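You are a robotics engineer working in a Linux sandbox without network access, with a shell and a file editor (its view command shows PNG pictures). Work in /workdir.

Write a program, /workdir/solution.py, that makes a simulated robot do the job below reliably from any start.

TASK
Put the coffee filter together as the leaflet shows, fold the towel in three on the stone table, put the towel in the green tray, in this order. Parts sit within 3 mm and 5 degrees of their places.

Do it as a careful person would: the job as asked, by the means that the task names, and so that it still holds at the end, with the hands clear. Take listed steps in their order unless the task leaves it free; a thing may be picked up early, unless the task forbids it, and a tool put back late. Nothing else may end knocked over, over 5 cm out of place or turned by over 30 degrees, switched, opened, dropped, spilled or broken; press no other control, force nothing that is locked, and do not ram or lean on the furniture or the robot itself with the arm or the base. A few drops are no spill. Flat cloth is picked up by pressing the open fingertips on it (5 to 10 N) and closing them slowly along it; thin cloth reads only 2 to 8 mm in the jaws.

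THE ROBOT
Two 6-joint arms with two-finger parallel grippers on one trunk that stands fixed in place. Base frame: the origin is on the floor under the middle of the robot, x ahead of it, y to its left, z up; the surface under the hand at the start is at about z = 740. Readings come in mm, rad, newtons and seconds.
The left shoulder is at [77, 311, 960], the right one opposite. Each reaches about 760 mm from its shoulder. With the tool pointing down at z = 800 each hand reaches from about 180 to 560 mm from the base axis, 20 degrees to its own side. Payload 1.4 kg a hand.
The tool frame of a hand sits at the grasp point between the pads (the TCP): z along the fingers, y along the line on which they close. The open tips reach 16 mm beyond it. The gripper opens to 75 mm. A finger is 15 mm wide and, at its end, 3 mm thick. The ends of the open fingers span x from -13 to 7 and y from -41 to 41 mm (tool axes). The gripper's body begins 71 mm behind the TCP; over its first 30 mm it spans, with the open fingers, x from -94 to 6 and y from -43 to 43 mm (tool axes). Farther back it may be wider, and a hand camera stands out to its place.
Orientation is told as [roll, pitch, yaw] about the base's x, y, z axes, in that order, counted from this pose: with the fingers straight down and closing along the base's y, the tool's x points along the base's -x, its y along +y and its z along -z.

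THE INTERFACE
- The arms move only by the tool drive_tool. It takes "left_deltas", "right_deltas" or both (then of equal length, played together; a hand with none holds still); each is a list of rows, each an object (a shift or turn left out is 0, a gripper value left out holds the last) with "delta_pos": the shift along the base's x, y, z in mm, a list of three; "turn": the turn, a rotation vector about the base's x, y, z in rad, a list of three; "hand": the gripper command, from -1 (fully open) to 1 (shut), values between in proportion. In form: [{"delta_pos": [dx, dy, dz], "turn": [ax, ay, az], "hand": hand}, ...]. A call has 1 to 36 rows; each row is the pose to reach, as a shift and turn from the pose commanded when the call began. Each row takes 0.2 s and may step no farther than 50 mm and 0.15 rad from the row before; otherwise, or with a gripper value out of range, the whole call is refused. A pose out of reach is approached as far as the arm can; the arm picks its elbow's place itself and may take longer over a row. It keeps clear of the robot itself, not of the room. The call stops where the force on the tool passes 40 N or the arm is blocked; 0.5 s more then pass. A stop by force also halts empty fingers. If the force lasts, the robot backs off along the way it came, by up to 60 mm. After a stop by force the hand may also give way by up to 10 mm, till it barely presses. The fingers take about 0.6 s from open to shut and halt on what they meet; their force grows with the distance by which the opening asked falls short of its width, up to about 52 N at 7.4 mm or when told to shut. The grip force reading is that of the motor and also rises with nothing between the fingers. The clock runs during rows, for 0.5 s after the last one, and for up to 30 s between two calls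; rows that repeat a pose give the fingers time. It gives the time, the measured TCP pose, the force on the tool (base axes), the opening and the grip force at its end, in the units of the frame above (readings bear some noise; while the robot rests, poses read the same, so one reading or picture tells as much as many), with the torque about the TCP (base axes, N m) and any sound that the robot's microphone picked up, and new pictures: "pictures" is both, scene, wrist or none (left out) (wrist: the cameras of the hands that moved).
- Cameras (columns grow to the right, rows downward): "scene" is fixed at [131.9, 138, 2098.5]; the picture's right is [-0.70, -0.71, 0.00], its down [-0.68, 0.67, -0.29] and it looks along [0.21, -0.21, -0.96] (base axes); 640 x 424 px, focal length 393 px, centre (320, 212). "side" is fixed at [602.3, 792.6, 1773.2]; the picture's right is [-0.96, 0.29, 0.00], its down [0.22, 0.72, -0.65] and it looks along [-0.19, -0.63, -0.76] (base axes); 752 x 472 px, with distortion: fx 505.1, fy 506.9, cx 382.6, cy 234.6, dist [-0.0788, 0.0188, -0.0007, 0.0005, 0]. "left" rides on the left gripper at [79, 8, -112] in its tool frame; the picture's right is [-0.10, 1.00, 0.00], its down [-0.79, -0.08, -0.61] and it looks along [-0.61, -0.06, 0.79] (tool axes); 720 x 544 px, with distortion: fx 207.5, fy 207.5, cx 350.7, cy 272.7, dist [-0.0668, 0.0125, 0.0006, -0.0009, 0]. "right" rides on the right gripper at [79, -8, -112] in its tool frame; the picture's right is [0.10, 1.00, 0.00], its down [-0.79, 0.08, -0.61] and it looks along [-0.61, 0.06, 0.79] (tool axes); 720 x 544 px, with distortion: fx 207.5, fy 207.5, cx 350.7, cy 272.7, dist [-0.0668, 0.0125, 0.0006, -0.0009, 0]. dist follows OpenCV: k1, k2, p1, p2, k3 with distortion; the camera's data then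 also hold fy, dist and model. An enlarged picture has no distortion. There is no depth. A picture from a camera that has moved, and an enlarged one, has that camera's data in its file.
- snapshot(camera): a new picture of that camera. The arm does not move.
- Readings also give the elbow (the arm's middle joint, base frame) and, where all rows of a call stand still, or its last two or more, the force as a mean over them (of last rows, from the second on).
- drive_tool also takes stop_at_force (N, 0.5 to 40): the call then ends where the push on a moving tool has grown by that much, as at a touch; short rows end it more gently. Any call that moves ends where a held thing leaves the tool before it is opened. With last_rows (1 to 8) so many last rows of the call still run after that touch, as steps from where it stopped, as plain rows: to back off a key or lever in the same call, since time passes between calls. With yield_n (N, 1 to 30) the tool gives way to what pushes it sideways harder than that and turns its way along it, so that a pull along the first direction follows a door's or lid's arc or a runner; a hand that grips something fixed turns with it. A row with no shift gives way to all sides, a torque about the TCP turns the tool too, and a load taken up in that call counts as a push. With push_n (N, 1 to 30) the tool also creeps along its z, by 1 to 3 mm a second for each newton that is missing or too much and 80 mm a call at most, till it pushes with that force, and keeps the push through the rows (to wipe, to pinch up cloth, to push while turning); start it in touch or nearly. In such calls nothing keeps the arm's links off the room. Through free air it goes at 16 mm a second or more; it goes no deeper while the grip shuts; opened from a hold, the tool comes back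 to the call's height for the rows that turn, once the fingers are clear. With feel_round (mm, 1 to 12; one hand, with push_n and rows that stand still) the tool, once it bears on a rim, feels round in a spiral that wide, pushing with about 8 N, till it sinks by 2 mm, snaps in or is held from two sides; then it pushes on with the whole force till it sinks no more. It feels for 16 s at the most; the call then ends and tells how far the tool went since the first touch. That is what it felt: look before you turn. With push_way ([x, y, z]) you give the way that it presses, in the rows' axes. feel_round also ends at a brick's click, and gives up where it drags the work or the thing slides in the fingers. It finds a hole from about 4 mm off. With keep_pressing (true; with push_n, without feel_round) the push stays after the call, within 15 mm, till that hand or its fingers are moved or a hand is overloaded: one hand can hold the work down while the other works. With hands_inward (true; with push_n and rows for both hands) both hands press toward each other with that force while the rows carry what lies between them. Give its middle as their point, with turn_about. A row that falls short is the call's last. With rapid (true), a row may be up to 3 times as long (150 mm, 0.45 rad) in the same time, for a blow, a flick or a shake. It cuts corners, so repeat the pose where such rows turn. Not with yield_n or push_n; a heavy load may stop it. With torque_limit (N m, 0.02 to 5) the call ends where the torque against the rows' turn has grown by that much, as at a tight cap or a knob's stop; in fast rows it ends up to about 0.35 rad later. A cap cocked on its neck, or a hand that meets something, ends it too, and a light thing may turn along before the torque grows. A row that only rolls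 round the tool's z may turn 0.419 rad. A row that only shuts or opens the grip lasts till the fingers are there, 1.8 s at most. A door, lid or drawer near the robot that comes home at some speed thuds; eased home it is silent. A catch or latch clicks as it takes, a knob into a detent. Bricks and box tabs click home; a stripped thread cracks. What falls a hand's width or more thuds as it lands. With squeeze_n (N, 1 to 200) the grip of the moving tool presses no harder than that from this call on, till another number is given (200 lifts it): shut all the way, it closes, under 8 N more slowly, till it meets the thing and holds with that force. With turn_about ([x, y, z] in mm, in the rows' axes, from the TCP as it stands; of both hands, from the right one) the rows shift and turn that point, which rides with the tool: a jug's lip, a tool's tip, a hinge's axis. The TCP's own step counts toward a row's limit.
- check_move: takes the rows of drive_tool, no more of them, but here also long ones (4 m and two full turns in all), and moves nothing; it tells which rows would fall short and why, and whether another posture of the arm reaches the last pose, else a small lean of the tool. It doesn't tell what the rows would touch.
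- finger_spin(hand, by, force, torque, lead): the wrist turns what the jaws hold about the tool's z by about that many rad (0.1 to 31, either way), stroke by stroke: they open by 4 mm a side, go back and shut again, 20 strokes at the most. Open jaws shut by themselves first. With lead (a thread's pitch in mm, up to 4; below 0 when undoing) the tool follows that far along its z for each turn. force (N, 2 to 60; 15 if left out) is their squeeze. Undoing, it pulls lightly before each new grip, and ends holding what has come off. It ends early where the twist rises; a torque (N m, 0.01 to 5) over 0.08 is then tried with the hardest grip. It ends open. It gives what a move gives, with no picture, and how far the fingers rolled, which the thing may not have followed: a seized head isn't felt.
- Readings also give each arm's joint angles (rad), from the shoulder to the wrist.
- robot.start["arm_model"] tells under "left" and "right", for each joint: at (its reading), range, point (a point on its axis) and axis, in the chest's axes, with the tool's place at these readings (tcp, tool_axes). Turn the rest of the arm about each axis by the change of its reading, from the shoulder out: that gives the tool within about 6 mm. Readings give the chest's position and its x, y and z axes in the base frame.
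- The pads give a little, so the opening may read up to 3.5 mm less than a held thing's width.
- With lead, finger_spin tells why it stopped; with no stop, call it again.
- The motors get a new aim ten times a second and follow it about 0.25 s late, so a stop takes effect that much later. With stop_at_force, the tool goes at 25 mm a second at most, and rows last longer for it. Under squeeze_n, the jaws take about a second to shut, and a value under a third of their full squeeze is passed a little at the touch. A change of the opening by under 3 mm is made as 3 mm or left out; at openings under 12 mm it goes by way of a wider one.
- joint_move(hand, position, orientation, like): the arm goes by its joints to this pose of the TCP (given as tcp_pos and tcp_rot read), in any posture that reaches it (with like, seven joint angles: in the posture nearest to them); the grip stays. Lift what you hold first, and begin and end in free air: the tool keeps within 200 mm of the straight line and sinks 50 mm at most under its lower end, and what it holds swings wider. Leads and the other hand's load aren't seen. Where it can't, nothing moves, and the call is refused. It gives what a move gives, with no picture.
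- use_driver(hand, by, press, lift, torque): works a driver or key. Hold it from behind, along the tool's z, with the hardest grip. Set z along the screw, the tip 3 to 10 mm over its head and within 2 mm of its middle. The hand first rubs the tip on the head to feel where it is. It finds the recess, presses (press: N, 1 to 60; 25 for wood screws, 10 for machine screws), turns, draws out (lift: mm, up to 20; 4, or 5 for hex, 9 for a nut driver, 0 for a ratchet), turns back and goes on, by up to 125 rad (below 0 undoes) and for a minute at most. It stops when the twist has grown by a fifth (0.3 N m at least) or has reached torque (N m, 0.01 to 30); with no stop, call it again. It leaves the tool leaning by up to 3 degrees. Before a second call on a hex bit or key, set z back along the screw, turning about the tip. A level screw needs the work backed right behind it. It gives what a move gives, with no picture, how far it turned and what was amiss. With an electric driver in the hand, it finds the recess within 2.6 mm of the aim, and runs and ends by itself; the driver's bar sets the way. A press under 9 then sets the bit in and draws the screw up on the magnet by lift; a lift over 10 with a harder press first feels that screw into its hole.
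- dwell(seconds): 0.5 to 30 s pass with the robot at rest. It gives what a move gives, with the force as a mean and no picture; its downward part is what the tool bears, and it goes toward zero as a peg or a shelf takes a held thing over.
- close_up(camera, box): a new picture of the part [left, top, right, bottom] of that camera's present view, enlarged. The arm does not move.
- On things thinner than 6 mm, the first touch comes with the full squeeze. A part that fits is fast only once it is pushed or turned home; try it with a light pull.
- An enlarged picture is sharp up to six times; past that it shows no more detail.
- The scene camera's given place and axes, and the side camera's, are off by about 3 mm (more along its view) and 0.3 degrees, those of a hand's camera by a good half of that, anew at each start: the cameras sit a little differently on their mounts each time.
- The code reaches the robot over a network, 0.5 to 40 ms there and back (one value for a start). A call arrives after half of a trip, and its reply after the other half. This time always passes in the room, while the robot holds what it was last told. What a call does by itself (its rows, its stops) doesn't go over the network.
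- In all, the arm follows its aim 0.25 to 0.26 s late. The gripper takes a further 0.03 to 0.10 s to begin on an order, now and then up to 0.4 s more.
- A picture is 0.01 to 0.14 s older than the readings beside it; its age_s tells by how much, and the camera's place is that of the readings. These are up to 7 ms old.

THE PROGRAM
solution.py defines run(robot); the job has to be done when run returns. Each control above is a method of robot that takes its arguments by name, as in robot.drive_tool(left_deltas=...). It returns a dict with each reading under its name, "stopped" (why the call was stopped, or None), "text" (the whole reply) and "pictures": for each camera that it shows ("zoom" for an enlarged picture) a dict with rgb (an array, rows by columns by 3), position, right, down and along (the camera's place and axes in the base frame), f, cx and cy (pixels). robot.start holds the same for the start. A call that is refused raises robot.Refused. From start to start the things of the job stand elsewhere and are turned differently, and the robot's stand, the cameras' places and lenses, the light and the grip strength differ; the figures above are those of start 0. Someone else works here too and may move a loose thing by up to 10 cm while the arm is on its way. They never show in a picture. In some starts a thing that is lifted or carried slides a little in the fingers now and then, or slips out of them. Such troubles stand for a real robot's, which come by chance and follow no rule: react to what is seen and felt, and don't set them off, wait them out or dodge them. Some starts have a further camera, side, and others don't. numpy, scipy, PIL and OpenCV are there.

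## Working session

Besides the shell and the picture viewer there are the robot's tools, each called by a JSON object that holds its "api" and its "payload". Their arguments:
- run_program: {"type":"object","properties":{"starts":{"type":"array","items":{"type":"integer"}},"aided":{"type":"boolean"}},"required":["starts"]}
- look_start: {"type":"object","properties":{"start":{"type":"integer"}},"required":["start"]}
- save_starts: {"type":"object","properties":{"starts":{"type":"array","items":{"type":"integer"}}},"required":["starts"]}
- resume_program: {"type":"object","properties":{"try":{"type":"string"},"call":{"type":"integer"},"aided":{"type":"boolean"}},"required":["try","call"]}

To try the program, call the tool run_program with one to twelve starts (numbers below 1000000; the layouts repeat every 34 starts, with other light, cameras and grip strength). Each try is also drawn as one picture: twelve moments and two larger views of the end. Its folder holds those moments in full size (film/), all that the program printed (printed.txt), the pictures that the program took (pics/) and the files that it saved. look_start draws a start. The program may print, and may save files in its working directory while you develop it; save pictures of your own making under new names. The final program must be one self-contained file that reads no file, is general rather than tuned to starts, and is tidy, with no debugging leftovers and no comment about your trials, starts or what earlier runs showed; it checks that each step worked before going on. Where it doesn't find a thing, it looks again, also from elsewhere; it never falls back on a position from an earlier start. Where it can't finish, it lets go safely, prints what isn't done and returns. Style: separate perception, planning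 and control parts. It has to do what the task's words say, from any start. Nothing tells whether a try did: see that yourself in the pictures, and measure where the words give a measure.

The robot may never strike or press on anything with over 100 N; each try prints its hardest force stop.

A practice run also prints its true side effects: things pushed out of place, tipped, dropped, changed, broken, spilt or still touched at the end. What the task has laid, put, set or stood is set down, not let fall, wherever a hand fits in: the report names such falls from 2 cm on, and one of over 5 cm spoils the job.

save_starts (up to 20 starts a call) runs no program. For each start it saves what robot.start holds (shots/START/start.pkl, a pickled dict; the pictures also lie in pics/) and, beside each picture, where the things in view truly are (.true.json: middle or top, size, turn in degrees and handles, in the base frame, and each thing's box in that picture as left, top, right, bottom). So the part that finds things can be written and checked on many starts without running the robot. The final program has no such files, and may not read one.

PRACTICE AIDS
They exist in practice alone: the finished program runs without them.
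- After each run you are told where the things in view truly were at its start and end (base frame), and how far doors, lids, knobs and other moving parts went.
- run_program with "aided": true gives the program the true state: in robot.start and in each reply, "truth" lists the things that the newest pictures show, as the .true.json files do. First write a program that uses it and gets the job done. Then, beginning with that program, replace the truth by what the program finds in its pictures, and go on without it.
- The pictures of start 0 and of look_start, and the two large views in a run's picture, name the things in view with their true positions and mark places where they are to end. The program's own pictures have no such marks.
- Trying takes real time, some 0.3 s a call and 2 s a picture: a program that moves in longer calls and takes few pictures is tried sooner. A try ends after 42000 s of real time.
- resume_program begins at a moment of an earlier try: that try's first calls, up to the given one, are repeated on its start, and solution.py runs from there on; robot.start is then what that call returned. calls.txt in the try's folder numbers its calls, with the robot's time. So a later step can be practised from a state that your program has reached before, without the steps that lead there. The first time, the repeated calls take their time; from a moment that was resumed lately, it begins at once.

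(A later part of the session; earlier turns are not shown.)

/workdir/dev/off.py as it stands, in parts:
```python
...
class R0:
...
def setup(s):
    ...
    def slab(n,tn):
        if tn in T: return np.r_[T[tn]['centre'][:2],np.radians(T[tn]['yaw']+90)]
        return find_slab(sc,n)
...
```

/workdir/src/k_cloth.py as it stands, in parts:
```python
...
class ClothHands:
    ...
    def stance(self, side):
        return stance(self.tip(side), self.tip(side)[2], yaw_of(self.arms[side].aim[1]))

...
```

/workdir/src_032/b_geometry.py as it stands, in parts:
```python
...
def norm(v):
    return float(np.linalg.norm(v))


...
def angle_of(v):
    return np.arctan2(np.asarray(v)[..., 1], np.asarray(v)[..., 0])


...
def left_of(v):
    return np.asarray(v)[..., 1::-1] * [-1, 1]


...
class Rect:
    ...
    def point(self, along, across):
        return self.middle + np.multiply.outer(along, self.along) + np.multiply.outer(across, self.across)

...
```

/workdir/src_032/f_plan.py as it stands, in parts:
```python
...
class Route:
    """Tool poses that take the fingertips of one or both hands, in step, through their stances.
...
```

```bash
cd /workdir/dev; cat off.py S.py common.py; cat t33.py | head -40; cat ../src/h_job.py
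```

```text
from S import *
class R0:
    def __init__(s,st): s.start=st
def setup(s):
    T=truth(s); st=start(s); rig=Rig(R0(st)); B=Bench(rig)
    sc=View(st['pictures']['scene'])
    def slab(n,tn):
        if tn in T: return np.r_[T[tn]['centre'][:2],np.radians(T[tn]['yaw']+90)]
        return find_slab(sc,n)
    B.slabs={'tray':slab('tray','green tray'),'board':slab('board','coffee filter board')}
    B.table=table_frame(B.slab("tray"),B.slab("board"))
    for h in SIDES: rig.arms[h].aim=B.rest_pose(h)
    posts=[(*T[n]['centre'][:2],32.,895. if 'cup' in n else 825.) for n in T if 'filter' in n and 'board' not in n]
    B.posts=posts
    return T,rig,B,sc
# loads the current src modules into one namespace:  from S import *
import glob as _g, json, os, pickle, sys, time, glob
for _f in sorted(_g.glob('/workdir/src/*.py')): exec(compile(open(_f).read(),_f,'exec'),globals())
np.set_printoptions(precision=2,suppress=True,linewidth=170)
def truth(s):
    th={}
    for f in glob.glob(f'/workdir/shots/{s%34}/pics/*.true.json'):
        for t in json.load(open(f))['things']: th[t['name']]=t
    return th
def start(s): return pickle.load(open(f'/workdir/shots/{s}/start.pkl','rb'))
def loadv(f):
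    f=f[:-4] if f.endswith('.png') else f
    j=f+'.json' if os.path.exists(f+'.json') else os.path.join(os.path.dirname(f),'000_'+f.split('_')[-1]+'.json')
    c=json.load(open(j)); c['rgb']=cv2.imread(f+'.png')[:,:,::-1].copy(); return View(c)
def save_montage(ims,cols,W=None,f='/workdir/dev/m.png'):
    if W: ims=[cv2.resize(i,(W,int(i.shape[0]*W/i.shape[1])),interpolation=cv2.INTER_AREA) for i in ims]
    ims=[np.dstack([i]*3) if i.ndim==2 else i for i in ims]
    H=max(i.shape[0] for i in ims); W=max(i.shape[1] for i in ims)
    ims=[np.pad(i,((0,H-i.shape[0]),(0,W-i.shape[1]),(0,0))) for i in ims]; ims+=[ims[0]*0]*(-len(ims)%cols)
    cv2.imwrite(f,np.vstack([np.hstack(ims[i:i+cols]) for i in range(0,len(ims),cols)])[:,:,::-1])
sys.modules['<run_path>']=sys.modules[__name__]
def scatter(x,y,c,title='',W=480):
    im=np.full((W,W,3),255,np.uint8); x,y=np.asarray(x,float),np.asarray(y,float)
    if not len(x): return im
    lo=np.array([x.min(),y.min()]); hi=np.array([x.max(),y.max()])+1e-6; P=lambda a,b:(int(35+(a-lo[0])/(hi[0]-lo[0])*(W-45)),int(W-25-(b-lo[1])/(hi[1]-lo[1])*(W-50)))
    for k in (0,1):
        st=10**np.floor(np.log10(hi[k]-lo[k])); st=st/5 if (hi[k]-lo[k])/st<2 else st/2 if (hi[k]-lo[k])/st<5 else st
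        for t in np.arange(np.ceil(lo[k]/st)*st,hi[k],st):
            a,b=(P(t,lo[1]),P(t,hi[1])) if k==0 else (P(lo[0],t),P(hi[0],t)); cv2.line(im,a,b,(220,220,220)); cv2.putText(im,'%g'%round(t,4),(a[0]-12,W-8) if k==0 else (0,a[1]+4),0,.4,(0,0,0))
    for a,b,k in zip(x,y,np.broadcast_to(c,x.shape)): cv2.circle(im,P(a,b),2,[(0,0,255),(255,0,0),(0,160,0),(0,0,0)][int(k)],-1)
    cv2.putText(im,title,(40,15),0,.5,(0,0,0)); return im
import json,glob,os,pickle,numpy as np,cv2
def truth(s):
    th={}
    for f in glob.glob(f'/workdir/shots/{s}/pics/*.true.json'):
        for t in json.load(open(f))['things']: th[t['name']]=t
    return th
def start(s):
    return pickle.load(open(f'/workdir/shots/{s}/start.pkl','rb'))
from lib1 import *
def load(f):
    f=f[:-4] if f.endswith('.png') else f
    if not os.path.exists(f+'.json'):
        j=os.path.join(os.path.dirname(f),'000_'+f.split('_')[-1]+'.json')
    else: j=f+'.json'
    c=json.load(open(j)); c={k:(np.array(v,float) if isinstance(v,list) else v) for k,v in c.items()}
    c['rgb']=cv2.imread(f+'.png')[:,:,::-1].copy(); return c
def rect(c,x0,x1,y0,y1,res,z=740):
    xs=np.arange(x1,x0,-res); ys=np.arange(y1,y0,-res); X,Y=np.meshgrid(xs,ys,indexing='ij')
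    P=np.c_[X.ravel(),Y.ravel(),np.full(X.size,z)]
    u=proj(c,P); q=(P-c['position'])@cam_axes(c).T
    bad=(q[:,2]<1)|(np.hypot(q[:,0],q[:,1])>3*q[:,2]); u[bad]=-100
    u=u.reshape(*X.shape,2).astype(np.float32)-0.5
    return cv2.remap(c['rgb'],u[...,0],u[...,1],cv2.INTER_LINEAR)
from off import *
def posts(B):
    b=B.slab('board'); s=np.sign(b.along@B.table.along); B.posts=[(*b.point(s*70,0),32.,895.)]
for s in range(34):
    T,rig,B,sc=setup(s); posts(B); rig.is_clear=lambda p:True
    P=TowelPlanner(B.room,rig)
    if P.lane is None: print(s,'no lane'); continue
    L=P.lane; out=[]
    for kind,span,dx,dy,ang in (('diag',420,205,70,.64),('long',335,262,168,0)):
        row=''
        for aside in (-120,-80,-40,0,40,80,120):
            w=next((w for near in (NEAR,NEAR+28,NEAR+56) for low in (40,100) for w in [P.abreast([(near,aside,TABLE_Z+low,span)])] if P.fits(w)),None)
            if w is None: row+=' .. '; continue
            near=L.local(w['left'][0][:2])[0]; r=Route(P.room,P.arms,w,np.inf); r2=''
            for h,sg in (('right',1),('left',-1)):
                for k in SIDES: rig.arms[k].aim=(r.poses[k][0][-1]+(k==h)*np.array([0,0,150.]),r.poses[k][1][-1])
                o=heading(L.angle-sg*ang); e=Edge(L.point(near+dx,aside+sg*dy),o,50,.9,-sg*left_of(o))
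                p=P.pinch_at(h,e,w[OTHER[h]][0])
                r2+=h[0].upper() if p else h[0] if P.pinches(h,e) else '-'
            for k in SIDES: rig.arms[k].aim=B.rest_pose(k)
            row+=' '+r2+' '
        out.append(row)
    print('%2d'%s,L.middle.round(),'w%d'%L.width,'|'.join(out),flush=True)


# ======================================================================== the job: common steps

SAFE_Z = TRAVEL_Z + FINGERTIP[2]


class Bench:
    """The rig and what is known of the table."""

    def __init__(self, rig):
        self.rig = rig
        self.table, self.slabs, self.posts, self.table_colours = None, {}, [], {}

    @property
    def room(self):
        return Room(self.table, self.slab("tray"), self.slab("board"), self.posts)

    def slab(self, name):
        return Rect(self.slabs[name][:2], self.slabs[name][2], *SLABS[name][0])

    def find_again(self, view):
        """Follow the tray and the board to where a scene picture shows them; tells whether one has moved."""
        moved = False
        for name in SLABS:
            place = find_slab(view, name)
            if place is not None and self.slab(name).distance(Rect(place[:2], place[2], *SLABS[name][0]).corners()).max() > 5:
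                self.slabs[name], moved = place, True
        return moved

    def rest_pose(self, side):
        arm = self.rig.arms[side]
        return at(arm.kinematics.base + [115, 30 * arm.sign], 1030), attitude(0.0, -0.35, 0.0)

    def way_up(self, side):
        """A pose straight above the hand, clear of all that stands on the table."""
        arm = self.rig.arms[side]
        position, axes = arm.aim
        if position[2] >= SAFE_Z:
            return position, axes
        return np.array([max(position[0], 270.0), position[1], SAFE_Z]), axes

    def park(self, sides=SIDES):
        """Draw the hands back over the platform, out of the scene camera's view of the table."""
        for _ in range(4):
            away = [side for side in sides if norm(self.rig.arms[side].aim[0] - self.rest_pose(side)[0]) > 20]
            if not away or self.rig.move_all({side: [self.way_up(side), self.rest_pose(side)] for side in away}, 46.0):
                return
            self.part_hands()

    def part_hands(self):
        """Move the hands apart, each as far as it has room, when they are in each other's way."""
        apart = unit((self.rig.arms["left"].pose[0] - self.rig.arms["right"].pose[0]) * [1, 1, 0])
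        for side, arm in self.rig.arms.items():
            position, axes = arm.pose
            way = 30 * arm.sign * apart + 8 * UP
            if self.table is None or self.room.ball_space(arm, arm_balls(arm, position + way, axes)) > 5:
                self.rig.shift(side, way)

    def survey_poses(self, side):
        """Varied hand poses from which the camera sees the tray and the board."""
        arm = self.rig.arms[side]
        middle = np.mean([place[:2] for place in self.slabs.values()], axis=0)
        bearing = np.clip(arm.kinematics.bearing(middle), -0.85, 0.85)
        poses = []
        for swing, reach, z, tilt, turn in ((0.0, 290, 960, 0.05, 0.35), (-0.45, 330, 885, 0.0, -0.3),
                                            (-0.4, 420, 900, 0.0, 0.6), (-0.15, 510, 930, 0.4, 0.9),
                                            (0.1, 490, 940, 0.35, -0.1), (0.15, 400, 885, -0.1, -0.4),
                                            (0.1, 340, 900, 0.0, 0.8)):
            direction = bearing - arm.sign * swing
            position = at(arm.kinematics.base + reach * heading(direction), z)
            position[0] = max(position[0], 280.0)
            yaw = direction + arm.sign * turn
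            tilt = max(tilt, arm.least_tilt(position, yaw, margin=0.15))
            if tilt < 1.0:
                poses.append((position, attitude(0.0, -tilt, yaw)))
        return poses

    def find_slabs(self, scene):
        """Where the tray and the board roughly are: in a scene picture, or else as the hands see them."""
        self.slabs = {name: find_slab(scene, name) for name in SLABS}
        for side, arm in self.rig.arms.items():
            lost = [name for name in SLABS if self.slabs[name] is None]
            if lost:
                self.rig.move(side, at(arm.kinematics.base + [300, 0], 1080), attitude(0.0, -0.4, 0.0), step=46.0)
                view = self.rig.picture(side)
                self.slabs.update({name: find_slab(view, name) for name in lost})
                self.park([side])
        if any(place is None for place in self.slabs.values()):
            raise Failure("the tray or the board is not to be seen")

    def hand_shots(self, side):
        """Pictures from a hand's camera, each with the side, the joint readings and the friction's lean."""
        arm, shots = self.rig.arms[side], []
        for pose in self.survey_poses(side):
            self.rig.move(side, *pose, step=46.0)
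            shots.append((self.rig.raw_picture(side), side, arm.joints, arm.lean))
        self.table_colours[side] = np.median([table_colour(shot[0]) for shot in shots], axis=0)
        self.park([side])
        return shots

    def calibrate(self):
        """Find the tray and the board, and with them the errors of the arms and the scene camera."""
        rig = self.rig
        self.park()
        for _ in range(3):
            scene = rig.raw_picture("scene")
            self.table_colours["scene"] = table_colour(scene)
            self.find_slabs(scene)
            errors, rig.scene_error, self.slabs, misfit = calibrate(
                {side: arm.kinematics for side, arm in rig.arms.items()}, [scene],
                self.hand_shots("left") + self.hand_shots("right"), self.slabs)
            if all(len(gaps) > 30 and np.median(gaps) < 1.5 for gaps in misfit.values()):
                break
        else:
            raise Failure("the cameras do not agree on where things are")
        for side, arm in rig.arms.items():
            arm.errors = errors[side]
            arm.aim = arm.pose
        self.table = table_frame(self.slab("tray"), self.slab("board"))
```

```bash
cd /workdir/dev; cat > t37.py <<'P'
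from off import *
def posts(B):
    b=B.slab('board'); s=np.sign(b.along@B.table.along); B.posts=[(*b.point(s*70,0),32.,895.)]
for s in range(34):
    T,rig,B,sc=setup(s); posts(B); rig.is_clear=lambda p:True
    t=B.slab('tray'); a=t.along*np.sign(t.along[0]); L=rig.arms['left'].kinematics.base; R=rig.arms['right'].kinematics.base
    lf=left_of(a); res=[]
    for off in (50,-50):
        near=t.middle-125*a+off*lf; far=t.middle+125*a+off*lf
        best=None
        for yl,yr in itertools.product(np.arange(-2.0,0.5,0.25),np.arange(-1.8,1.0,0.25)):
            w={'left':[stance(near,758,yl)],'right':[stance(far,758,yr)]}
            r=Route(B.room,rig.arms,w,np.inf)
            if best is None or r.lack<best[0]: best=(round(r.lack),round(r.arm_gap),round(yl,2),round(yr,2),round(r.tilts['left'][0],2),round(r.tilts['right'][0],2))
        res.append((int(norm(near-L)),int(norm(far-R)),best))
    print('%2d'%s,t.middle.round(),int(np.degrees(angle_of(a))),res,flush=True)
P
timeout 550 python3 t37.py
```

```text
 0 [ 346. -455.] 7 [(737, 413, (42, 133, np.float64(-1.5), np.float64(-1.8), np.float64(1.1), np.float64(0.1))), (836, 457, (103, 74, np.float64(-2.0), np.float64(-1.8), np.float64(0.1), np.float64(0.1)))]
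 1 [ 370. -391.] -20 [(636, 452, (0, 92, np.float64(-1.75), np.float64(-1.8), np.float64(0.7), np.float64(0.1))), (716, 448, (21, 118, np.float64(-1.25), np.float64(0.95), np.float64(0.95), np.float64(0.1)))]
 2 [ 387. -386.] -3 [(662, 456, (0, 80, np.float64(-1.5), np.float64(-1.8), np.float64(0.75), np.float64(0.1))), (756, 471, (64, 140, np.float64(-1.25), np.float64(-1.8), np.float64(1.25), np.float64(0.1)))]
 3 [ 417. -341.] 2 [(638, 480, (0, 53, np.float64(-1.75), np.float64(-1.8), np.float64(0.7), np.float64(0.1))), (733, 491, (34, 85, np.float64(-1.25), np.float64(-1.8), np.float64(1.05), np.float64(0.1)))]
 4 [ 393. -372.] -7 [(644, 464, (0, 76, np.float64(-1.75), np.float64(-1.8), np.float64(0.75), np.float64(0.1))), (734, 471, (42, 115, np.float64(-1.5), np.float64(-1.8), np.float64(1.1), np.float64(0.1)))]
 5 [ 441. -485.] 14 [(807, 499, (103, 46, np.float64(-2.0), np.float64(-1.8), np.float64(0.1), np.float64(0.1))), (907, 552, (103, 109, np.float64(-2.0), np.float64(-1.8), np.float64(0.1), np.float64(0.1)))]
 6 [ 435. -289.] 5 [(602, 500, (0, 41, np.float64(-2.0), np.float64(-1.8), np.float64(0.7), np.float64(0.1))), (697, 504, (4, 45, np.float64(-1.25), np.float64(-1.8), np.float64(0.85), np.float64(0.1)))]
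 7 [ 413. -200.] 3 [(509, 500, (0, 42, np.float64(-2.0), np.float64(-1.8), np.float64(0.1), np.float64(-0.25))), (602, 483, (0, 49, np.float64(-2.0), np.float64(-1.8), np.float64(0.65), np.float64(0.1)))]
 8 [ 418. -310.] 8 [(621, 478, (0, 50, np.float64(-2.0), np.float64(-1.8), np.float64(0.75), np.float64(0.1))), (718, 490, (27, 74, np.float64(-1.0), np.float64(0.95), np.float64(1.0), np.float64(0.1)))]
 9 [ 454. -383.] 8 [(703, 509, (12, 29, np.float64(-1.0), np.float64(0.95), np.float64(0.9), np.float64(0.1))), (800, 536, (103, 122, np.float64(-2.0), np.float64(-1.8), np.float64(0.1), np.float64(0.1)))]
10 [ 386. -439.] -14 [(694, 474, (4, 88, np.float64(-1.25), np.float64(-1.8), np.float64(0.85), np.float64(0.1))), (781, 486, (103, 10, np.float64(-2.0), np.float64(-1.8), np.float64(0.1), np.float64(0.1)))]
11 [ 370. -419.] 4 [(701, 435, (12, 108, np.float64(-1.25), np.float64(0.95), np.float64(0.9), np.float64(0.1))), (800, 466, (103, 53, np.float64(-2.0), np.float64(-1.8), np.float64(0.1), np.float64(0.1)))]
12 [ 337. -246.] 1 [(520, 414, (0, 84, np.float64(-2.0), np.float64(-1.8), np.float64(0.4), np.float64(-0.0))), (617, 402, (0, 80, np.float64(-2.0), np.float64(-1.8), np.float64(0.65), np.float64(0.1)))]
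13 [ 450. -303.] -14 [(594, 523, (0, 61, np.float64(-2.0), np.float64(-1.8), np.float64(0.7), np.float64(0.1))), (672, 506, (0, 64, np.float64(-1.5), np.float64(-1.8), np.float64(0.8), np.float64(0.1)))]
14 [  35. -461.] -44 [(643, 234, (103, 126, np.float64(-2.0), np.float64(-1.8), np.float64(0.1), np.float64(0.05))), (725, 285, (103, 125, np.float64(-2.0), np.float64(-1.8), np.float64(0.1), np.float64(0.1)))]
15 [ 411. -299.] -6 [(584, 482, (0, 56, np.float64(-2.0), np.float64(-1.8), np.float64(0.55), np.float64(0.1))), (673, 474, (0, 77, np.float64(-1.5), np.float64(-1.8), np.float64(0.8), np.float64(0.1)))]
16 [ 406. -389.] -8 [(663, 480, (0, 71, np.float64(-1.5), np.float64(-1.8), np.float64(0.75), np.float64(0.1))), (752, 488, (64, 130, np.float64(-1.25), np.float64(-1.8), np.float64(1.25), np.float64(0.1)))]
17 [ 376. -465.] 0 [(740, 455, (42, 126, np.float64(-1.25), np.float64(-1.8), np.float64(1.1), np.float64(0.1))), (837, 490, (103, 46, np.float64(-2.0), np.float64(-1.8), np.float64(0.1), np.float64(0.1)))]
18 [ 370. -239.] -14 [(500, 450, (0, 65, np.float64(-2.0), np.float64(-1.8), np.float64(0.1), np.float64(0.1))), (582, 418, (0, 83, np.float64(-2.0), np.float64(-1.8), np.float64(0.5), np.float64(0.1)))]
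19 [ 380. -394.] 5 [(682, 441, (1, 91, np.float64(-1.5), np.float64(-1.8), np.float64(0.85), np.float64(0.1))), (780, 468, (103, 47, np.float64(-2.0), np.float64(-1.8), np.float64(0.1), np.float64(0.1)))]
20 [ 427. -311.] -4 [(604, 496, (0, 54, np.float64(-2.0), np.float64(-1.8), np.float64(0.7), np.float64(0.1))), (694, 493, (4, 64, np.float64(-1.25), np.float64(-1.8), np.float64(0.85), np.float64(0.1)))]
21 [ 420. -183.] 2 [(495, 512, (0, 51, np.float64(-2.0), np.float64(-1.8), np.float64(0.1), np.float64(-0.35))), (587, 491, (0, 42, np.float64(-2.0), np.float64(-1.8), np.float64(0.55), np.float64(0.1)))]
22 [ 420. -320.] 18 [(651, 467, (0, 56, np.float64(-1.75), np.float64(-1.8), np.float64(0.8), np.float64(0.1))), (751, 494, (57, 93, np.float64(-1.25), np.float64(-1.8), np.float64(1.2), np.float64(0.1)))]
23 [ 361. -253.] -12 [(514, 439, (0, 66, np.float64(-2.0), np.float64(-1.8), np.float64(0.15), np.float64(0.1))), (600, 413, (0, 85, np.float64(-2.0), np.float64(-1.8), np.float64(0.6), np.float64(0.1)))]
24 [ 377. -311.] 7 [(606, 438, (0, 64, np.float64(-2.0), np.float64(-1.8), np.float64(0.65), np.float64(0.1))), (704, 449, (12, 95, np.float64(-1.25), np.float64(0.95), np.float64(0.9), np.float64(0.1)))]
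25 [ 403. -402.] 13 [(713, 454, (19, 85, np.float64(-1.5), np.float64(-1.8), np.float64(0.95), np.float64(0.1))), (812, 491, (103, 50, np.float64(-2.0), np.float64(-1.8), np.float64(0.1), np.float64(0.1)))]
26 [ 384. -338.] -2 [(617, 450, (0, 68, np.float64(-2.0), np.float64(-1.8), np.float64(0.7), np.float64(0.1))), (711, 456, (19, 99, np.float64(-1.5), np.float64(-1.8), np.float64(0.95), np.float64(0.1)))]
27 [ 430. -336.] 4 [(642, 491, (0, 48, np.float64(-1.75), np.float64(-1.8), np.float64(0.75), np.float64(0.1))), (737, 504, (42, 77, np.float64(-1.25), np.float64(-1.8), np.float64(1.1), np.float64(0.1)))]
28 [ 416. -289.] 5 [(595, 481, (0, 48, np.float64(-2.0), np.float64(-1.8), np.float64(0.6), np.float64(0.1))), (691, 485, (1, 67, np.float64(-1.25), np.float64(-1.8), np.float64(0.85), np.float64(0.1)))]
29 [ 374. -399.] -8 [(662, 449, (0, 87, np.float64(-1.75), np.float64(-1.8), np.float64(0.8), np.float64(0.1))), (753, 461, (64, 146, np.float64(-1.5), np.float64(-1.8), np.float64(1.25), np.float64(0.1)))]
30 [ 423. -274.] 3 [(580, 492, (0, 42, np.float64(-2.0), np.float64(-1.8), np.float64(0.55), np.float64(0.1))), (674, 490, (0, 60, np.float64(-1.25), np.float64(-1.8), np.float64(0.8), np.float64(0.1)))]
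31 [ 404. -340.] -4 [(622, 472, (0, 66, np.float64(-2.0), np.float64(-1.8), np.float64(0.75), np.float64(0.1))), (714, 475, (19, 92, np.float64(-1.25), np.float64(-1.8), np.float64(0.95), np.float64(0.1)))]
32 [ 141. -505.] -33 [(694, 314, (98, 143, np.float64(-2.0), np.float64(0.95), np.float64(1.0), np.float64(0.1))), (780, 352, (103, 106, np.float64(-2.0), np.float64(-1.8), np.float64(0.1), np.float64(0.1)))]
33 [ 363. -196.] 0 [(480, 454, (0, 74, np.float64(-2.0), np.float64(-1.8), np.float64(0.1), np.float64(-0.3))), (574, 431, (0, 72, np.float64(-2.0), np.float64(-1.8), np.float64(0.45), np.float64(0.1)))]
```

```bash
cd /workdir; cat src/l_filter_job.py
```

```text
# ======================================================================== the job: the filter

def best_worth(row):
    return max(map(by_worth, row.values()), default=-np.inf)


class FilterJob:
    """Stack the chamber on the cup, lower the plunger into it and put the lid on."""

    ORDER = (CUP, CHAMBER, PLUNGER, LID)
    TOPS = (None, CUP, CHAMBER, CHAMBER, LID)

    def __init__(self, bench):
        self.bench, self.rig = bench, bench.rig
        self.planner = FilterPlanner(bench.room, self.rig.arms)
        self.arm = self.planner.arm
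        self.side = self.arm.side
        self.loose, self.cup, self.built, self.sited, self.carried = {}, None, 0, False, None

    def run(self):
        troubles = 0
        for _ in range(16):
            try:
                if not self.loose:
                    self.survey()
                if self.built < 4 and not self.advance():
                    self.loose = {}
            except Failure:
                self.put_down()
                self.loose, troubles = {}, troubles + 1
                if troubles > 2:
                    raise
            if self.built == 4:
                self.bench.posts = [self.top().post()]
                return
        raise Failure(f"the {self.ORDER[self.built].name} does not go into its place")

    def confirm(self):
        """See that the stack still stands whole, and put its lid back if that has come off."""
        top = self.top()
        if not any(self.in_place(LID, self.look_at(top, 9.0)) for _ in self.viewpoints(top.centre, 3)):
            self.loose, self.built = {}, 3
            self.run()

    def advance(self):
        """Bring the next part to its place, or nearer to it; tells whether all is still known."""
        planner, part = self.planner, self.loose[self.ORDER[self.built]]
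        others = self.others(part.kind)
        if part.kind is CUP:
            fit_to_build = planner.can_build(part, others)
            limit = np.inf if not fit_to_build else -1 if self.sited else planner.drawback(part) - 25
            move = self.relocation(part, lambda spot: planner.drawback(spot) < limit and planner.can_build(spot, others))
            if move or not fit_to_build:
                self.sited = True
                return self.relocate(part, move)
            self.book(part)
            return True
        goal = seated(part.kind, self.cup)
        attitudes = self.grasp(part, goal)
        if attitudes is None:
            return self.relocate(part, self.relocation(part, lambda spot: len(planner.grasps(spot, goal, others)) > 8))
        return self.add(part, *attitudes)

    # ---- what stands where

    def top(self):
        return seated(self.TOPS[self.built], self.cup)

    def others(self, kind):
        return [part for part in self.loose.values() if part.kind is not kind] + ([self.top()] if self.built else [])

    def safe_z(self):
        return max([part.post()[3] for part in self.others(None)] + [BOARD_Z + CHAMBER.height + 8]) + 22

    def restack(self, top):
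        """Take the place of the whole stack from that of its top part."""
        self.cup = Part(CUP, top.point(CUP.level - top.kind.seat), top.axis)

    def book(self, top):
        self.loose.pop(self.ORDER[self.built], None)
        self.built += 1
        self.restack(top)

    def look(self, middle, radius):
        return Sight(self.rig.close_up(self.side, around(middle, radius)), self.bench.table_colours[self.side])

    def look_at(self, part, reach):
        return self.look(part.centre, part.kind.radius + reach + 12).track(part, reach, 4.0, 0.1)

    def viewpoints(self, point, count):
        """Take the hand to one place after another from which it sees a point."""
        for route in itertools.islice(self.planner.look_routes(point, self.safe_z() + 25, self.others(None)), count):
            if self.rig.play(route.paths({self.side: FULL_OPENING})):
                yield

    def sightings(self):
        """Rays to round steel faces: from the scene camera, then from the hand at several places."""
        board, colours = self.planner.board, self.bench.table_colours
        self.bench.park()
        sight = Sight(self.rig.close_up("scene", around(at(board.middle, BOARD_Z), 250)), colours["scene"])
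        yield sight.view.position, sight.discs(board.middle)
        for along in (-110, 0, 110):
            for _ in self.viewpoints(at(board.point(along, 0), BOARD_Z + 70), 1):
                sight = Sight(self.rig.picture(self.side), colours[self.side])
                yield sight.view.position, sight.discs(board.middle)

    def identify(self, eye, ray, roles):
        """For each role (a kind and the height of its foot), the worth and the fit of the round face on a ray."""
        guesses = [Part(kind, eye + ray * (BOARD_Z - 2 + foot + kind.level - eye[2]) / ray[2]) for kind, foot in roles]
        middle = np.mean([guess.centre for guess in guesses], axis=0)
        rows = []
        for _ in self.viewpoints(middle, 3):
            sight = self.look(middle, 80)
            fits = [sight.track(guess, 11.0, 8.0, 0.25) for guess in guesses]
            rows.append({role: (self.planner.likeness(part, role[1]), part) for role, part in zip(roles, fits)})
            if best_worth(rows[-1]) > 0.6 or len(rows) > 1 and max(part.seen for part in fits) < 0.15:
                break
        return max(rows, key=best_worth, default={})

    def roles(self, built):
        """What is to be seen when so many parts are in place: the loose ones and the top of the stack."""
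        top = [(self.TOPS[built], self.TOPS[built].seat)] if built else []
        return [(kind, 0.0) for kind in self.ORDER[built:]] + top

    def survey(self):
        """Find the loose parts and the stack, on which the next part may have come to lie."""
        states = [self.built, self.built + 1] if self.built > 1 else [0, 2] if self.built else [0]
        roles, rows = list(dict.fromkeys(role for built in states for role in self.roles(built))), []
        for eye, rays in self.sightings():
            for ray in rays:
                if any(norm(np.cross(max(row.values(), key=by_worth)[1].centre - eye, ray)) < 22 for row in rows):
                    continue
                row = self.identify(eye, ray, roles)
                if best_worth(row) > 0.3:
                    rows.append(row)
                    if self.adopt(states[0], rows):
                        return
            if self.adopt(states[-1], rows):
                return
        raise Failure("a part of the filter is not to be found upright")

    def adopt(self, built, rows):
        """Take it that so many parts are in place, if the faces found bear that out."""
        roles = self.roles(built)
        choices = [[row[role] for row, role in zip(order, roles)] for order in itertools.permutations(rows, len(roles))]
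        best = max(choices, key=lambda choice: sum(map(by_worth, choice)), default=None)
        if best is None or min(map(by_worth, best)) < 0.2:
            return False
        parts = [part for _, part in best]
        if built > self.built and not self.in_place(self.ORDER[built - 1], parts[-1]):
            if self.ORDER[built - 1] is PLUNGER:
                return False
            self.loose, self.cup = {part.kind: part for part in parts}, self.planner.standing(CUP, parts[-1].point(0))
            return True
        self.loose, self.built = {part.kind: part for part in parts[:4 - built]}, built
        if built:
            self.restack(parts[-1])
        return True

    def in_place(self, kind, top):
        """Whether the part just added sits right, judged by a fit to the top of the stack."""
        ground = max(self.planner.standing(CUP, top.centre).point(0)[2], self.cup.point(0)[2])
        slant = min(top.tilt, norm(top.axis - self.cup.axis))
        if top.seen < 0.5 or slant > 0.06 or top.point(-top.kind.seat)[2] > ground + 5:
            return False
        if kind is not PLUNGER:
            return True
        plunger = Part(PLUNGER, top.point(PLUNGER.seat + PLUNGER.level - CHAMBER.seat), top.axis)
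        return any(self.look(top.centre, 45).shows_knob(plunger) for _ in self.viewpoints(top.centre, 2))

    # ---- handling

    def pad(self):
        position, axes = self.arm.pose
        return position + axes @ PAD

    def placed(self, held):
        position, axes = self.arm.pose
        return held.moved(axes, position)

    def gripped(self, part):
        position, axes = self.arm.pose
        return part.moved(axes.T, -axes.T @ position)

    def holding(self, kind):
        return abs(self.arm.opening - kind.grip_width + 1.5) < 4

    def travel(self, position, axes, hanging, opening=None):
        """Go over all parts to a pose, with something that hangs this far below the TCP."""
        z = self.safe_z() + hanging
        start, first_axes = self.arm.aim
        poses = [(at(start, max(z, start[2])), first_axes), (at(position, max(z, position[2])), axes, opening),
                 (position, axes)]
        return self.rig.play({self.side: through(self.arm.aim, poses)})

    def pick(self, part, axes):
        """Take a part and lift it; gives it in the tool's frame, or None."""
        kind, rig, side = part.kind, self.rig, self.side
        self.travel(part.point(kind.height + 22) - axes @ PAD, axes, 20, jaw_width(kind))
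        found = self.look_at(part, 9.0)
        if found.seen < 0.5:
            rig.shift(side, (self.safe_z() + 25 - self.pad()[2]) * UP)
            fits = (self.look_at(part, 9.0) for _ in self.viewpoints(part.centre, 2))
            found = next((other for other in fits if other.seen >= 0.5), None)
            if found is None:
                return None
            self.travel(found.point(kind.height + 22) - axes @ PAD, axes, 20, jaw_width(kind))
        rig.nudge(side, PAD, found.point(kind.height + 22), 1.5)
        rig.shift(side, found.point(kind.grip_level) - self.pad(), stop_at_force=12.0)
        rig.nudge(side, PAD, found.point(kind.grip_level), 1.2, 3)
        held, self.carried = self.gripped(found), kind
        rig.stand({side: [0.0]}, squeeze_n=20.0)
        rig.stand({side: [0.0] * 2}, squeeze_n=45.0)
        rig.shift(side, 20 * found.axis)
        held = self.in_hand(held, 5.0)
        if held is None:
            self.release(kind)
        return held

    def in_hand(self, held, reach, sight=None):
        """The held part anew in the tool's frame, or None if the hand has lost it."""
        if not self.holding(held.kind):
            return None
        part = self.placed(held)
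        found = (sight or self.look(part.centre, 50)).track(part, reach, reach, reach / 30, bore=held.kind in TUBES)
        return self.gripped(found) if found.seen > 0.35 else held

    def release(self, kind):
        """Open the fingers and draw them up, clear of all parts."""
        self.rig.stand({self.side: [20.0 if kind is PLUNGER else jaw_width(kind)] * 2})
        self.carried = None
        self.rig.shift(self.side, max(self.safe_z() + 12 - self.pad()[2], 30) * UP)

    def put_down(self):
        """Lower what the hand still holds till it stands on something, and let go."""
        if self.carried:
            if self.holding(self.carried):
                self.rig.shift(self.side, (TABLE_Z + self.carried.grip_level - self.pad()[2]) * UP, stop_at_force=10.0)
            self.release(self.carried)

    def set_down(self, held, axes, goal):
        """Stand the held part on a free spot; tells whether it stands there."""
        axes = turn_onto(axes @ held.axis, UP) @ axes
        position = goal.point(14) - axes @ held.point(0)
        if norm(goal.centre - self.placed(held).centre) > 70:
            self.travel(position, axes, held.kind.grip_level + 12)
        else:
            self.rig.move(self.side, position, axes, step=15.0)
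        if self.holding(held.kind):
            self.rig.nudge(self.side, held.point(0), goal.point(10), 2.0)
            self.rig.shift(self.side, -13 * UP, stop_at_force=10.0)
        self.release(held.kind)
        self.loose[held.kind] = self.look_at(goal, 8.0)
        return self.loose[held.kind].seen > 0.5

    def grasp(self, part, goal):
        """The best attitudes for taking a part to its goal that the robot itself finds free, or None."""
        for take, give in self.planner.grasps(part, goal, self.others(part.kind))[:30]:
            grip = part.point(part.kind.grip_level - 3) - take @ PAD
            if self.rig.is_clear({self.side: [(at(grip, SAFE_Z), take, None), (grip, take, None)]}):
                return take, give
        return None

    def relocation(self, part, suits):
        """The first spot that suits a part, with the attitudes that take it there, or None."""
        spots = filter(suits, self.planner.spots(part, self.others(part.kind)))
        for spot in itertools.islice(spots, 0, 40, 4):
            attitudes = self.grasp(part, spot)
            if attitudes:
                return spot, *attitudes
        return None

    def relocate(self, part, move):
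        if move is None:
            raise Failure(f"the hand cannot bring the {part.kind.name} to a good place")
        spot, take, give = move
        held = self.pick(part, take)
        return held is not None and self.set_down(held, give, spot)

    def hover(self, held, axes, under, offset):
        """Bring the held part's foot to this offset from the stack's rim, and fit both anew.

        None stands for a part that is lost from the hand or from sight.
        """
        far = offset[2] > 15
        leeway = (9.0, 2.0, 0.01, 1.4) if far else (2.5, 0.7, 0.01, 1.1) if offset[2] > 0 else (3.0, 2.0, 0.03, 2.2)
        self.rig.move(self.side, under.centre + offset - axes @ held.point(0), axes, step=15.0)
        for _ in range(3):
            self.rig.nudge(self.side, held.point(0), under.centre + offset, 2.5 if far else 0.9)
            if not self.holding(held.kind):
                return None, under
            rise = max(offset[2] + held.kind.level, 0) / 2
            sight = self.look(under.centre + rise * UP, 44 + rise / 2)
            if far or held.kind is CHAMBER:
                held = self.in_hand(held, 4.0, sight)
            under = sight.track(under, *leeway)
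            if under.seen < 0.4:
                return held, None
            if far or norm((self.placed(held).point(0) - under.centre - offset)[:2]) < 1.0:
                break
        return held, under

    def slip_on(self, held, axes, under):
        """Lean the chamber or the lid, dip its low edge into the rim, sweep that to the wall and lower it."""
        out, up = unit(at(-axes[:2, 0], 0)), under.axis
        held, under = self.hover(held, rotation(0.09 * np.cross(UP, out)) @ axes, under, 6 * up - 4.5 * out)
        if held is not None and under is not None:
            for depth, ahead, tries in ((0.3, -4.5, 2), (1.0, 2.5, 4), (5.5, 2.5, 2)):
                self.rig.nudge(self.side, held.point(0), under.centre - depth * up + ahead * out, 1.3, tries)
            held = self.in_hand(held, 3.0)
        return held, under

    def lower_into(self, held, axes, under):
        """Lower the plunger down the middle of the chamber till it is just over the floor."""
        held, under = self.hover(held, axes, under, 5 * under.axis)
        if held is not None and under is not None:
            floor = (PLUNGER.seat - CHAMBER.seat - CHAMBER.height) * under.axis
            self.rig.nudge(self.side, held.point(0), under.centre - 7 * under.axis, 1.5, 2)
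            for depth in (0.5, 0.85, 0.85):
                way = under.centre + depth * floor - self.placed(held).point(0)
                if way[2] < -3:
                    self.rig.shift(self.side, way, stop_at_force=12.0)
            if (self.placed(held).point(0) - under.centre - floor)[2] < 15:
                held, found = self.hover(held, self.arm.aim[1], under, floor + 4 * under.axis)
                under = found or under
        return held, under

    def add(self, part, take, give):
        """Take a loose part and seat it on the stack; tells whether all is still known."""
        kind, held, under = part.kind, self.pick(part, take), self.top()
        if held is None:
            return False
        del self.loose[kind]
        self.travel(under.centre + 28 * UP - give @ held.point(0), give, kind.grip_level + 12)
        for attempt in range(5):
            held, under = self.hover(held, turn_onto(give @ held.axis, under.axis) @ give, under, 28 * UP)
            if held is None or under is None:
                break
            self.restack(under)
            if self.built == 1 and attempt and not self.planner.stands_firm(self.cup):
                break
            insert = self.lower_into if kind is PLUNGER else self.slip_on
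            held, under = insert(held, turn_onto(give @ held.axis, under.axis) @ give, under)
            if held is None or under is None:
                break
            self.restack(under)
            error = self.placed(held).point(0) - seated(kind, self.cup).point(0)
            ahead = error[:2] @ unit(-give[:2, 0])
            if error[2] < 8 if kind is PLUNGER else error[2] < 4.5 + attempt / 2 and ahead > -1:
                return self.leave(kind)
            self.rig.shift(self.side, (under.centre[2] + 20 - self.placed(held).point(0)[2]) * UP)
        spots = self.planner.spots(part, self.others(kind))
        if self.holding(kind) and spots:
            self.rig.shift(self.side, 25 * UP)
            self.set_down(held, take, spots[0])
        self.put_down()
        return False

    def leave(self, kind):
        """Let go of a part on the stack and see how it sits; one that sits badly counts as loose again."""
        self.release(kind)
        top = self.look_at(seated(self.TOPS[self.built + 1], self.cup), 9.0)
        if self.in_place(kind, top):
            self.book(top)
            return True
        self.loose[kind] = top
        return top.seen > 0.5 and kind is not PLUNGER
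```

```bash
cd /workdir; grep -vE '^#' runs/038_start37/log.txt | cut -c1-200 | head -40; grep -E '^#' runs/038_start37/log.txt | sed -n '20,200p' | cut -c1-190 | grep -nE 'stopped|slid|slip|thud|left|sound' | head; ls runs/038_start37 | tr '\n' ' '; cat dev/fl.py
```

```text
CAL {'left': (705, 0.47), 'right': (661, 0.65), 'scene': (183, 0.32)} [ 0.5 -0.7  1.4 -3.8 -0.7  5.5] [-1.2  1.  -1.1  1.4 -0.3 -0.6]
CHECKPOINT cal 48
TRACK #53 plunger seen 1.00 moved [-18.4   4.8  45.7] tilt 1.4/0 err [ 131.1 -108.2   43.7]
TRACK #53 lid seen 0.99 moved [0.5 0.1 1.5] tilt 1.6/0 err [ 2.   0.2 -0.5]
TRACK #56 cup seen 1.00 moved [2.5 2.5 4.4] tilt 11.5/0 err [-256.2  -70.     3. ]
TRACK #56 chamber seen 1.00 moved [ 0.6  5.6 -5.5] tilt 11.6/12 err [ 2.7  5.  -2.8]
TRACK #59 plunger seen 0.89 moved [ 1.1 -1.3 -1. ] tilt 2.1/0 err [ 5.4  0.4 -3. ]
TRACK #59 lid seen 0.40 moved [ 6.2 -1.1 -6.3] tilt 22.7/0 err [-137.6  115.3   -8.7]
TRACK #62 cup seen 0.96 moved [ 1.1 -0.2 -0.9] tilt 1.4/0 err [ 3.7 -3.9 -2.9]
TRACK #62 chamber seen 0.96 moved [  1.1   3.4 -10.8] tilt 1.4/12 err [262.6  70.1  -8.8]
STEP survey []  built 0 ['cup', 'chamber', 'plunger', 'lid']
TRACK #66 cup seen 0.91 moved [ 0.8  0.1 -0.4] tilt 1.2/0 err [ 4.6 -3.6 -3.2]
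TRACK #78 cup seen 0.80 moved [-0.9 -0.  -0.8] tilt 1.6/1 err [ 6.1 -3.9 -4.2]
TRACK #87 cup seen 1.00 moved [ 0.4  1.  -3. ] tilt 1.1/0 err [ 3.8 -1.3 -3. ]
STEP relocate ['cup'] True built 0 ['cup', 'chamber', 'plunger', 'lid']
TRACK #91 chamber seen 1.00 moved [0.8 0.5 1.3] tilt 11.4/12 err [ 3.6  5.4 -1.5]
TRACK #102 chamber seen 0.00 moved [0. 0. 0.] tilt 11.1/11 err [ 1.9  4.9 18.2]
TRACK #106 chamber seen 0.00 moved [0. 0. 0.] tilt 0.6/3 err [-2.6 -1.1 15.6]
TRACK #106 cup seen 1.00 moved [-0.8 -0.4  1. ] tilt 1.5/0 err [ 2.8 -1.7 -2. ]
TRACK #117 chamber seen 0.17 moved [ 2.9 -2.3 -0.6] tilt 7.4/33 err [-12.   -4.9   4.3]
TRACK #117 cup seen 0.00 moved [0. 0. 0.] tilt 1.5/0 err [-25.2   0.3  -2. ]
NOTE #118 slip_on -99 {'cha': ([-10, 0, 56], 33)} cup [490. 270. 777.] 0
TRACK #128 chamber seen 0.00 moved [0. 0. 0.] tilt 0.0/90 err [-114.1   74.4   14. ]
STEP add ['chamber'] False built 1 ['plunger', 'lid', 'chamber']
TRACK #134 cup seen 0.96 moved [-0.7  0.2 -1.5] tilt 1.0/0 err [ 4.7 -2.6 -3.5]
TRACK #134 chamber seen 0.94 moved [ -0.9   3.9 -11.5] tilt 1.0/90 err [104.6 105.4   0.5]
TRACK #137 plunger seen 0.83 moved [-19.1   2.8  45.7] tilt 1.3/0 err [ 131.4 -108.2   43.7]
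TRACK #137 lid seen 0.83 moved [-0.6 -0.6  1.8] tilt 1.4/0 err [ 2.9  1.6 -0.2]
TRACK #140 plunger seen 0.88 moved [ 1.4 -0.6 -1. ] tilt 2.2/0 err [ 4.7  0.9 -3.1]
TRACK #140 lid seen 0.36 moved [ 4.5 -0.8 -1. ] tilt 23.2/0 err [-139.3  115.6   -3.4]
TRACK #155 cup seen 0.28 moved [ 0.5 24.7 20.1] tilt 6.3/0 err [-100.9  -83.2   18.2]
TRACK #185 chamber seen 0.39 moved [ -2.7 -11.2  10.4] tilt 25.5/90 err [-51.5  34.5  76.7]
TRACK #188 chamber seen 0.34 moved [-19.1 -12.1  20.6] tilt 26.5/90 err [-30.9  10.3  36.1]
TRACK #191 plunger seen 0.29 moved [-12.1  21.7  35.1] tilt 33.1/0 err [ 155.  -176.2   29.6]
FILTERFAIL a part of the filter is not to be found upright
TRACK #257 cup seen 0.92 moved [-0.3  0.1 -1.4] tilt 0.9/0 err [ 5.1 -2.6 -3.4]
TRACK #257 chamber seen 0.92 moved [ -0.6   3.8 -11.3] tilt 1.0/90 err [104.9 105.4   0.7]
TRACK #260 plunger seen 0.83 moved [-19.3   3.3  46. ] tilt 1.5/0 err [ 131.3 -107.6   43.9]
TRACK #260 lid seen 0.82 moved [-0.5 -0.9  1.7] tilt 1.3/0 err [ 3.1  1.3 -0.3]
TRACK #263 plunger seen 0.86 moved [ 1.4 -0.7 -0.9] tilt 1.9/0 err [ 4.7  0.8 -2.9]
34:#124 t=129/202 l[2] [276.8, 236.4, 811.7] F[0.4, 0.1, -2.5] op 54.1 {'stop_at_force': 10.0} stopped in row 2 (left hand): the force on the tool changed by as much as was asked; the commanded
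cal.pkl calls.txt ck_cal.pkl film film.png log.txt p_053.jpg p_056.jpg p_059.jpg p_062.jpg p_066.jpg p_078.jpg p_087.jpg p_091.jpg p_102.jpg p_106.jpg p_117.jpg p_128.jpg p_134.jpg p_137.jpg p_140.jpg p_143.jpg p_146.jpg p_149.jpg p_152.jpg p_155.jpg p_158.jpg p_161.jpg p_167.jpg p_170.jpg p_173.jpg p_176.jpg p_179.jpg p_185.jpg p_188.jpg p_191.jpg p_194.jpg p_197.jpg p_200.jpg p_203.jpg p_206.jpg p_209.jpg p_212.jpg p_215.jpg p_221.jpg p_224.jpg p_227.jpg p_230.jpg p_233.jpg p_236.jpg p_239.jpg p_242.jpg p_245.jpg p_248.jpg p_251.jpg p_257.jpg p_260.jpg p_263.jpg p_266.jpg p_269.jpg p_272.jpg p_275.jpg p_278.jpg p_281.jpg p_284.jpg p_287.jpg p_293.jpg p_296.jpg p_299.jpg p_302.jpg p_305.jpg p_308.jpg p_314.jpg p_317.jpg p_320.jpg p_323.jpg p_326.jpg p_329.jpg p_332.jpg p_335.jpg p_338.jpg p_341.jpg p_344.jpg p_347.jpg p_353.jpg p_356.jpg p_359.jpg p_362.jpg p_365.jpg p_368.jpg p_371.jpg p_374.jpg p_377.jpg p_380.jpg p_383.jpg p_386.jpg p_392.jpg p_395.jpg p_398.jpg p_401.jpg p_404.jpg p_407.jpg p_410.jpg p_413.jpg p_416.jpg p_419.jpg p_422.jpg p_428.jpg p_431.jpg p_434.jpg p_437.jpg p_440.jpg p_443.jpg p_449.jpg p_452.jpg p_455.jpg p_458.jpg p_461.jpg p_464.jpg p_467.jpg p_470.jpg p_473.jpg p_476.jpg p_479.jpg p_482.jpg p_488.jpg p_491.jpg p_494.jpg p_497.jpg p_500.jpg p_503.jpg p_506.jpg p_509.jpg p_512.jpg p_515.jpg p_518.jpg p_521.jpg pics printed.txt solution.py TN={'cup':'plain filter cup','chamber':'pierced filter chamber','plunger':'filter plunger','lid':'filter lid'}
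_track=Sight.track; FD={'ims':{},'J':None}
def track(self,guess,*a,**kw):
    p=_track(self,guess,*a,**kw); J=FD['J']; spy=J.rig.robot; n=spy.n; view=self.view
    if n not in FD['ims']: FD['ims']={n:np.clip(view.rgb*1.4,0,255).astype(np.uint8),'k':0}; FD['rec']=[]
    im=FD['ims'][n]; k=FD['ims']['k']; FD['ims']['k']+=1
    for q,col in ((guess,(255,255,0)),(p,(0,255,0) if p.seen>.3 else (255,0,0))):
        R=turn_onto(UP,q.axis)
        for u in view.project(q.centre+at(heading(np.arange(0,6.28,.2))*q.kind.radius,0)@R.T): cv2.circle(im,(int(u[0]),int(u[1])),2,col,-1)
    cv2.putText(im,'%d #%d %s %.2f t%.1f'%(start_no(),n,p.kind.name,p.seen,np.degrees(p.tilt)),(5,58+28*k),0,.9,(255,255,255),2); cv2.imwrite('p_%03d.jpg'%n,im[...,::-1])
    t=spy.truth.get(TN[p.kind.name]); e=p.point(p.kind.height/2)-t['centre']-toff(J.bench) if t else None
    if p.seen>.25 or a[0]<10: print('TRACK #%d'%n,p.kind.name,'seen %.2f'%p.seen,'moved',p.centre-guess.centre,'tilt %.1f/%s'%(np.degrees(p.tilt),t and t['tilt']),'err',e)
    FD['rec'].append((guess,a,p))
    if FD.get('save'): pickle.dump((view,J.bench.table_colours[J.side],FD['rec'],dict(spy.truth),toff(J.bench),J.arm.pose),open('p_%03d.pkl'%n,'wb'))
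    return p
Sight.track=track
def note(J,tag,x=0,side=False):
    T=J.rig.robot.truth
    if not T: return
    c=np.array(T[TN['cup']]['centre']); 
    if side: side_view(J.rig.robot,c+[0,0,60],70); cv2.imwrite('s_%03d.png'%J.rig.robot.n,J.rig.robot.last['pictures']['zoom']['rgb'][...,::-1])
    else: J.rig.robot.snapshot(camera=J.side)
    c=np.array(T[TN['cup']]['centre'])
    print('NOTE #%d'%J.rig.robot.n,tag,np.round(x,1),{n[:3]:((np.array(T[TN[n]]['centre'])-c).astype(int).tolist(),T[TN[n]]['tilt']) for n in TN if n!='cup' and TN[n] in T and norm((np.array(T[TN[n]]['centre'])-c)[:2])<30},'cup',c,T[TN['cup']]['tilt'])
def logged(cls,name):
    f=getattr(cls,name)
    def g(s,*a,**k):
        r=f(s,*a,**k); print('STEP',name,[getattr(getattr(x,'kind',x),'name','') for x in a[:1]],r if isinstance(r,(bool,np.bool_)) else '','built',s.built,[k.name for k in s.loose]); return r
    setattr(cls,name,g)
for _n in ('survey','add','relocate','leave','in_place'): logged(FilterJob,_n)
_knob=Sight.shows_knob
def shows_knob(self,p):
    r=_knob(self,p); n=FD['J'].rig.robot.n; pickle.dump((self.view,FD['J'].bench.table_colours[FD['J'].side],p),open('k_%03d.pkl'%n,'wb')); print('STEP knob',r); return r
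Sight.shows_knob=shows_knob
for _n in ('slip_on','lower_into'):
    def _w(f,n=_n):
        def g(J,*a):
            h,u=f(J,*a)
            note(J,n,-99 if h is None or u is None else (J.placed(h).point(0)-u.point(h.kind.seat-u.kind.seat))); return h,u
        return g
    setattr(FilterJob,_n,_w(getattr(FilterJob,_n)))
```

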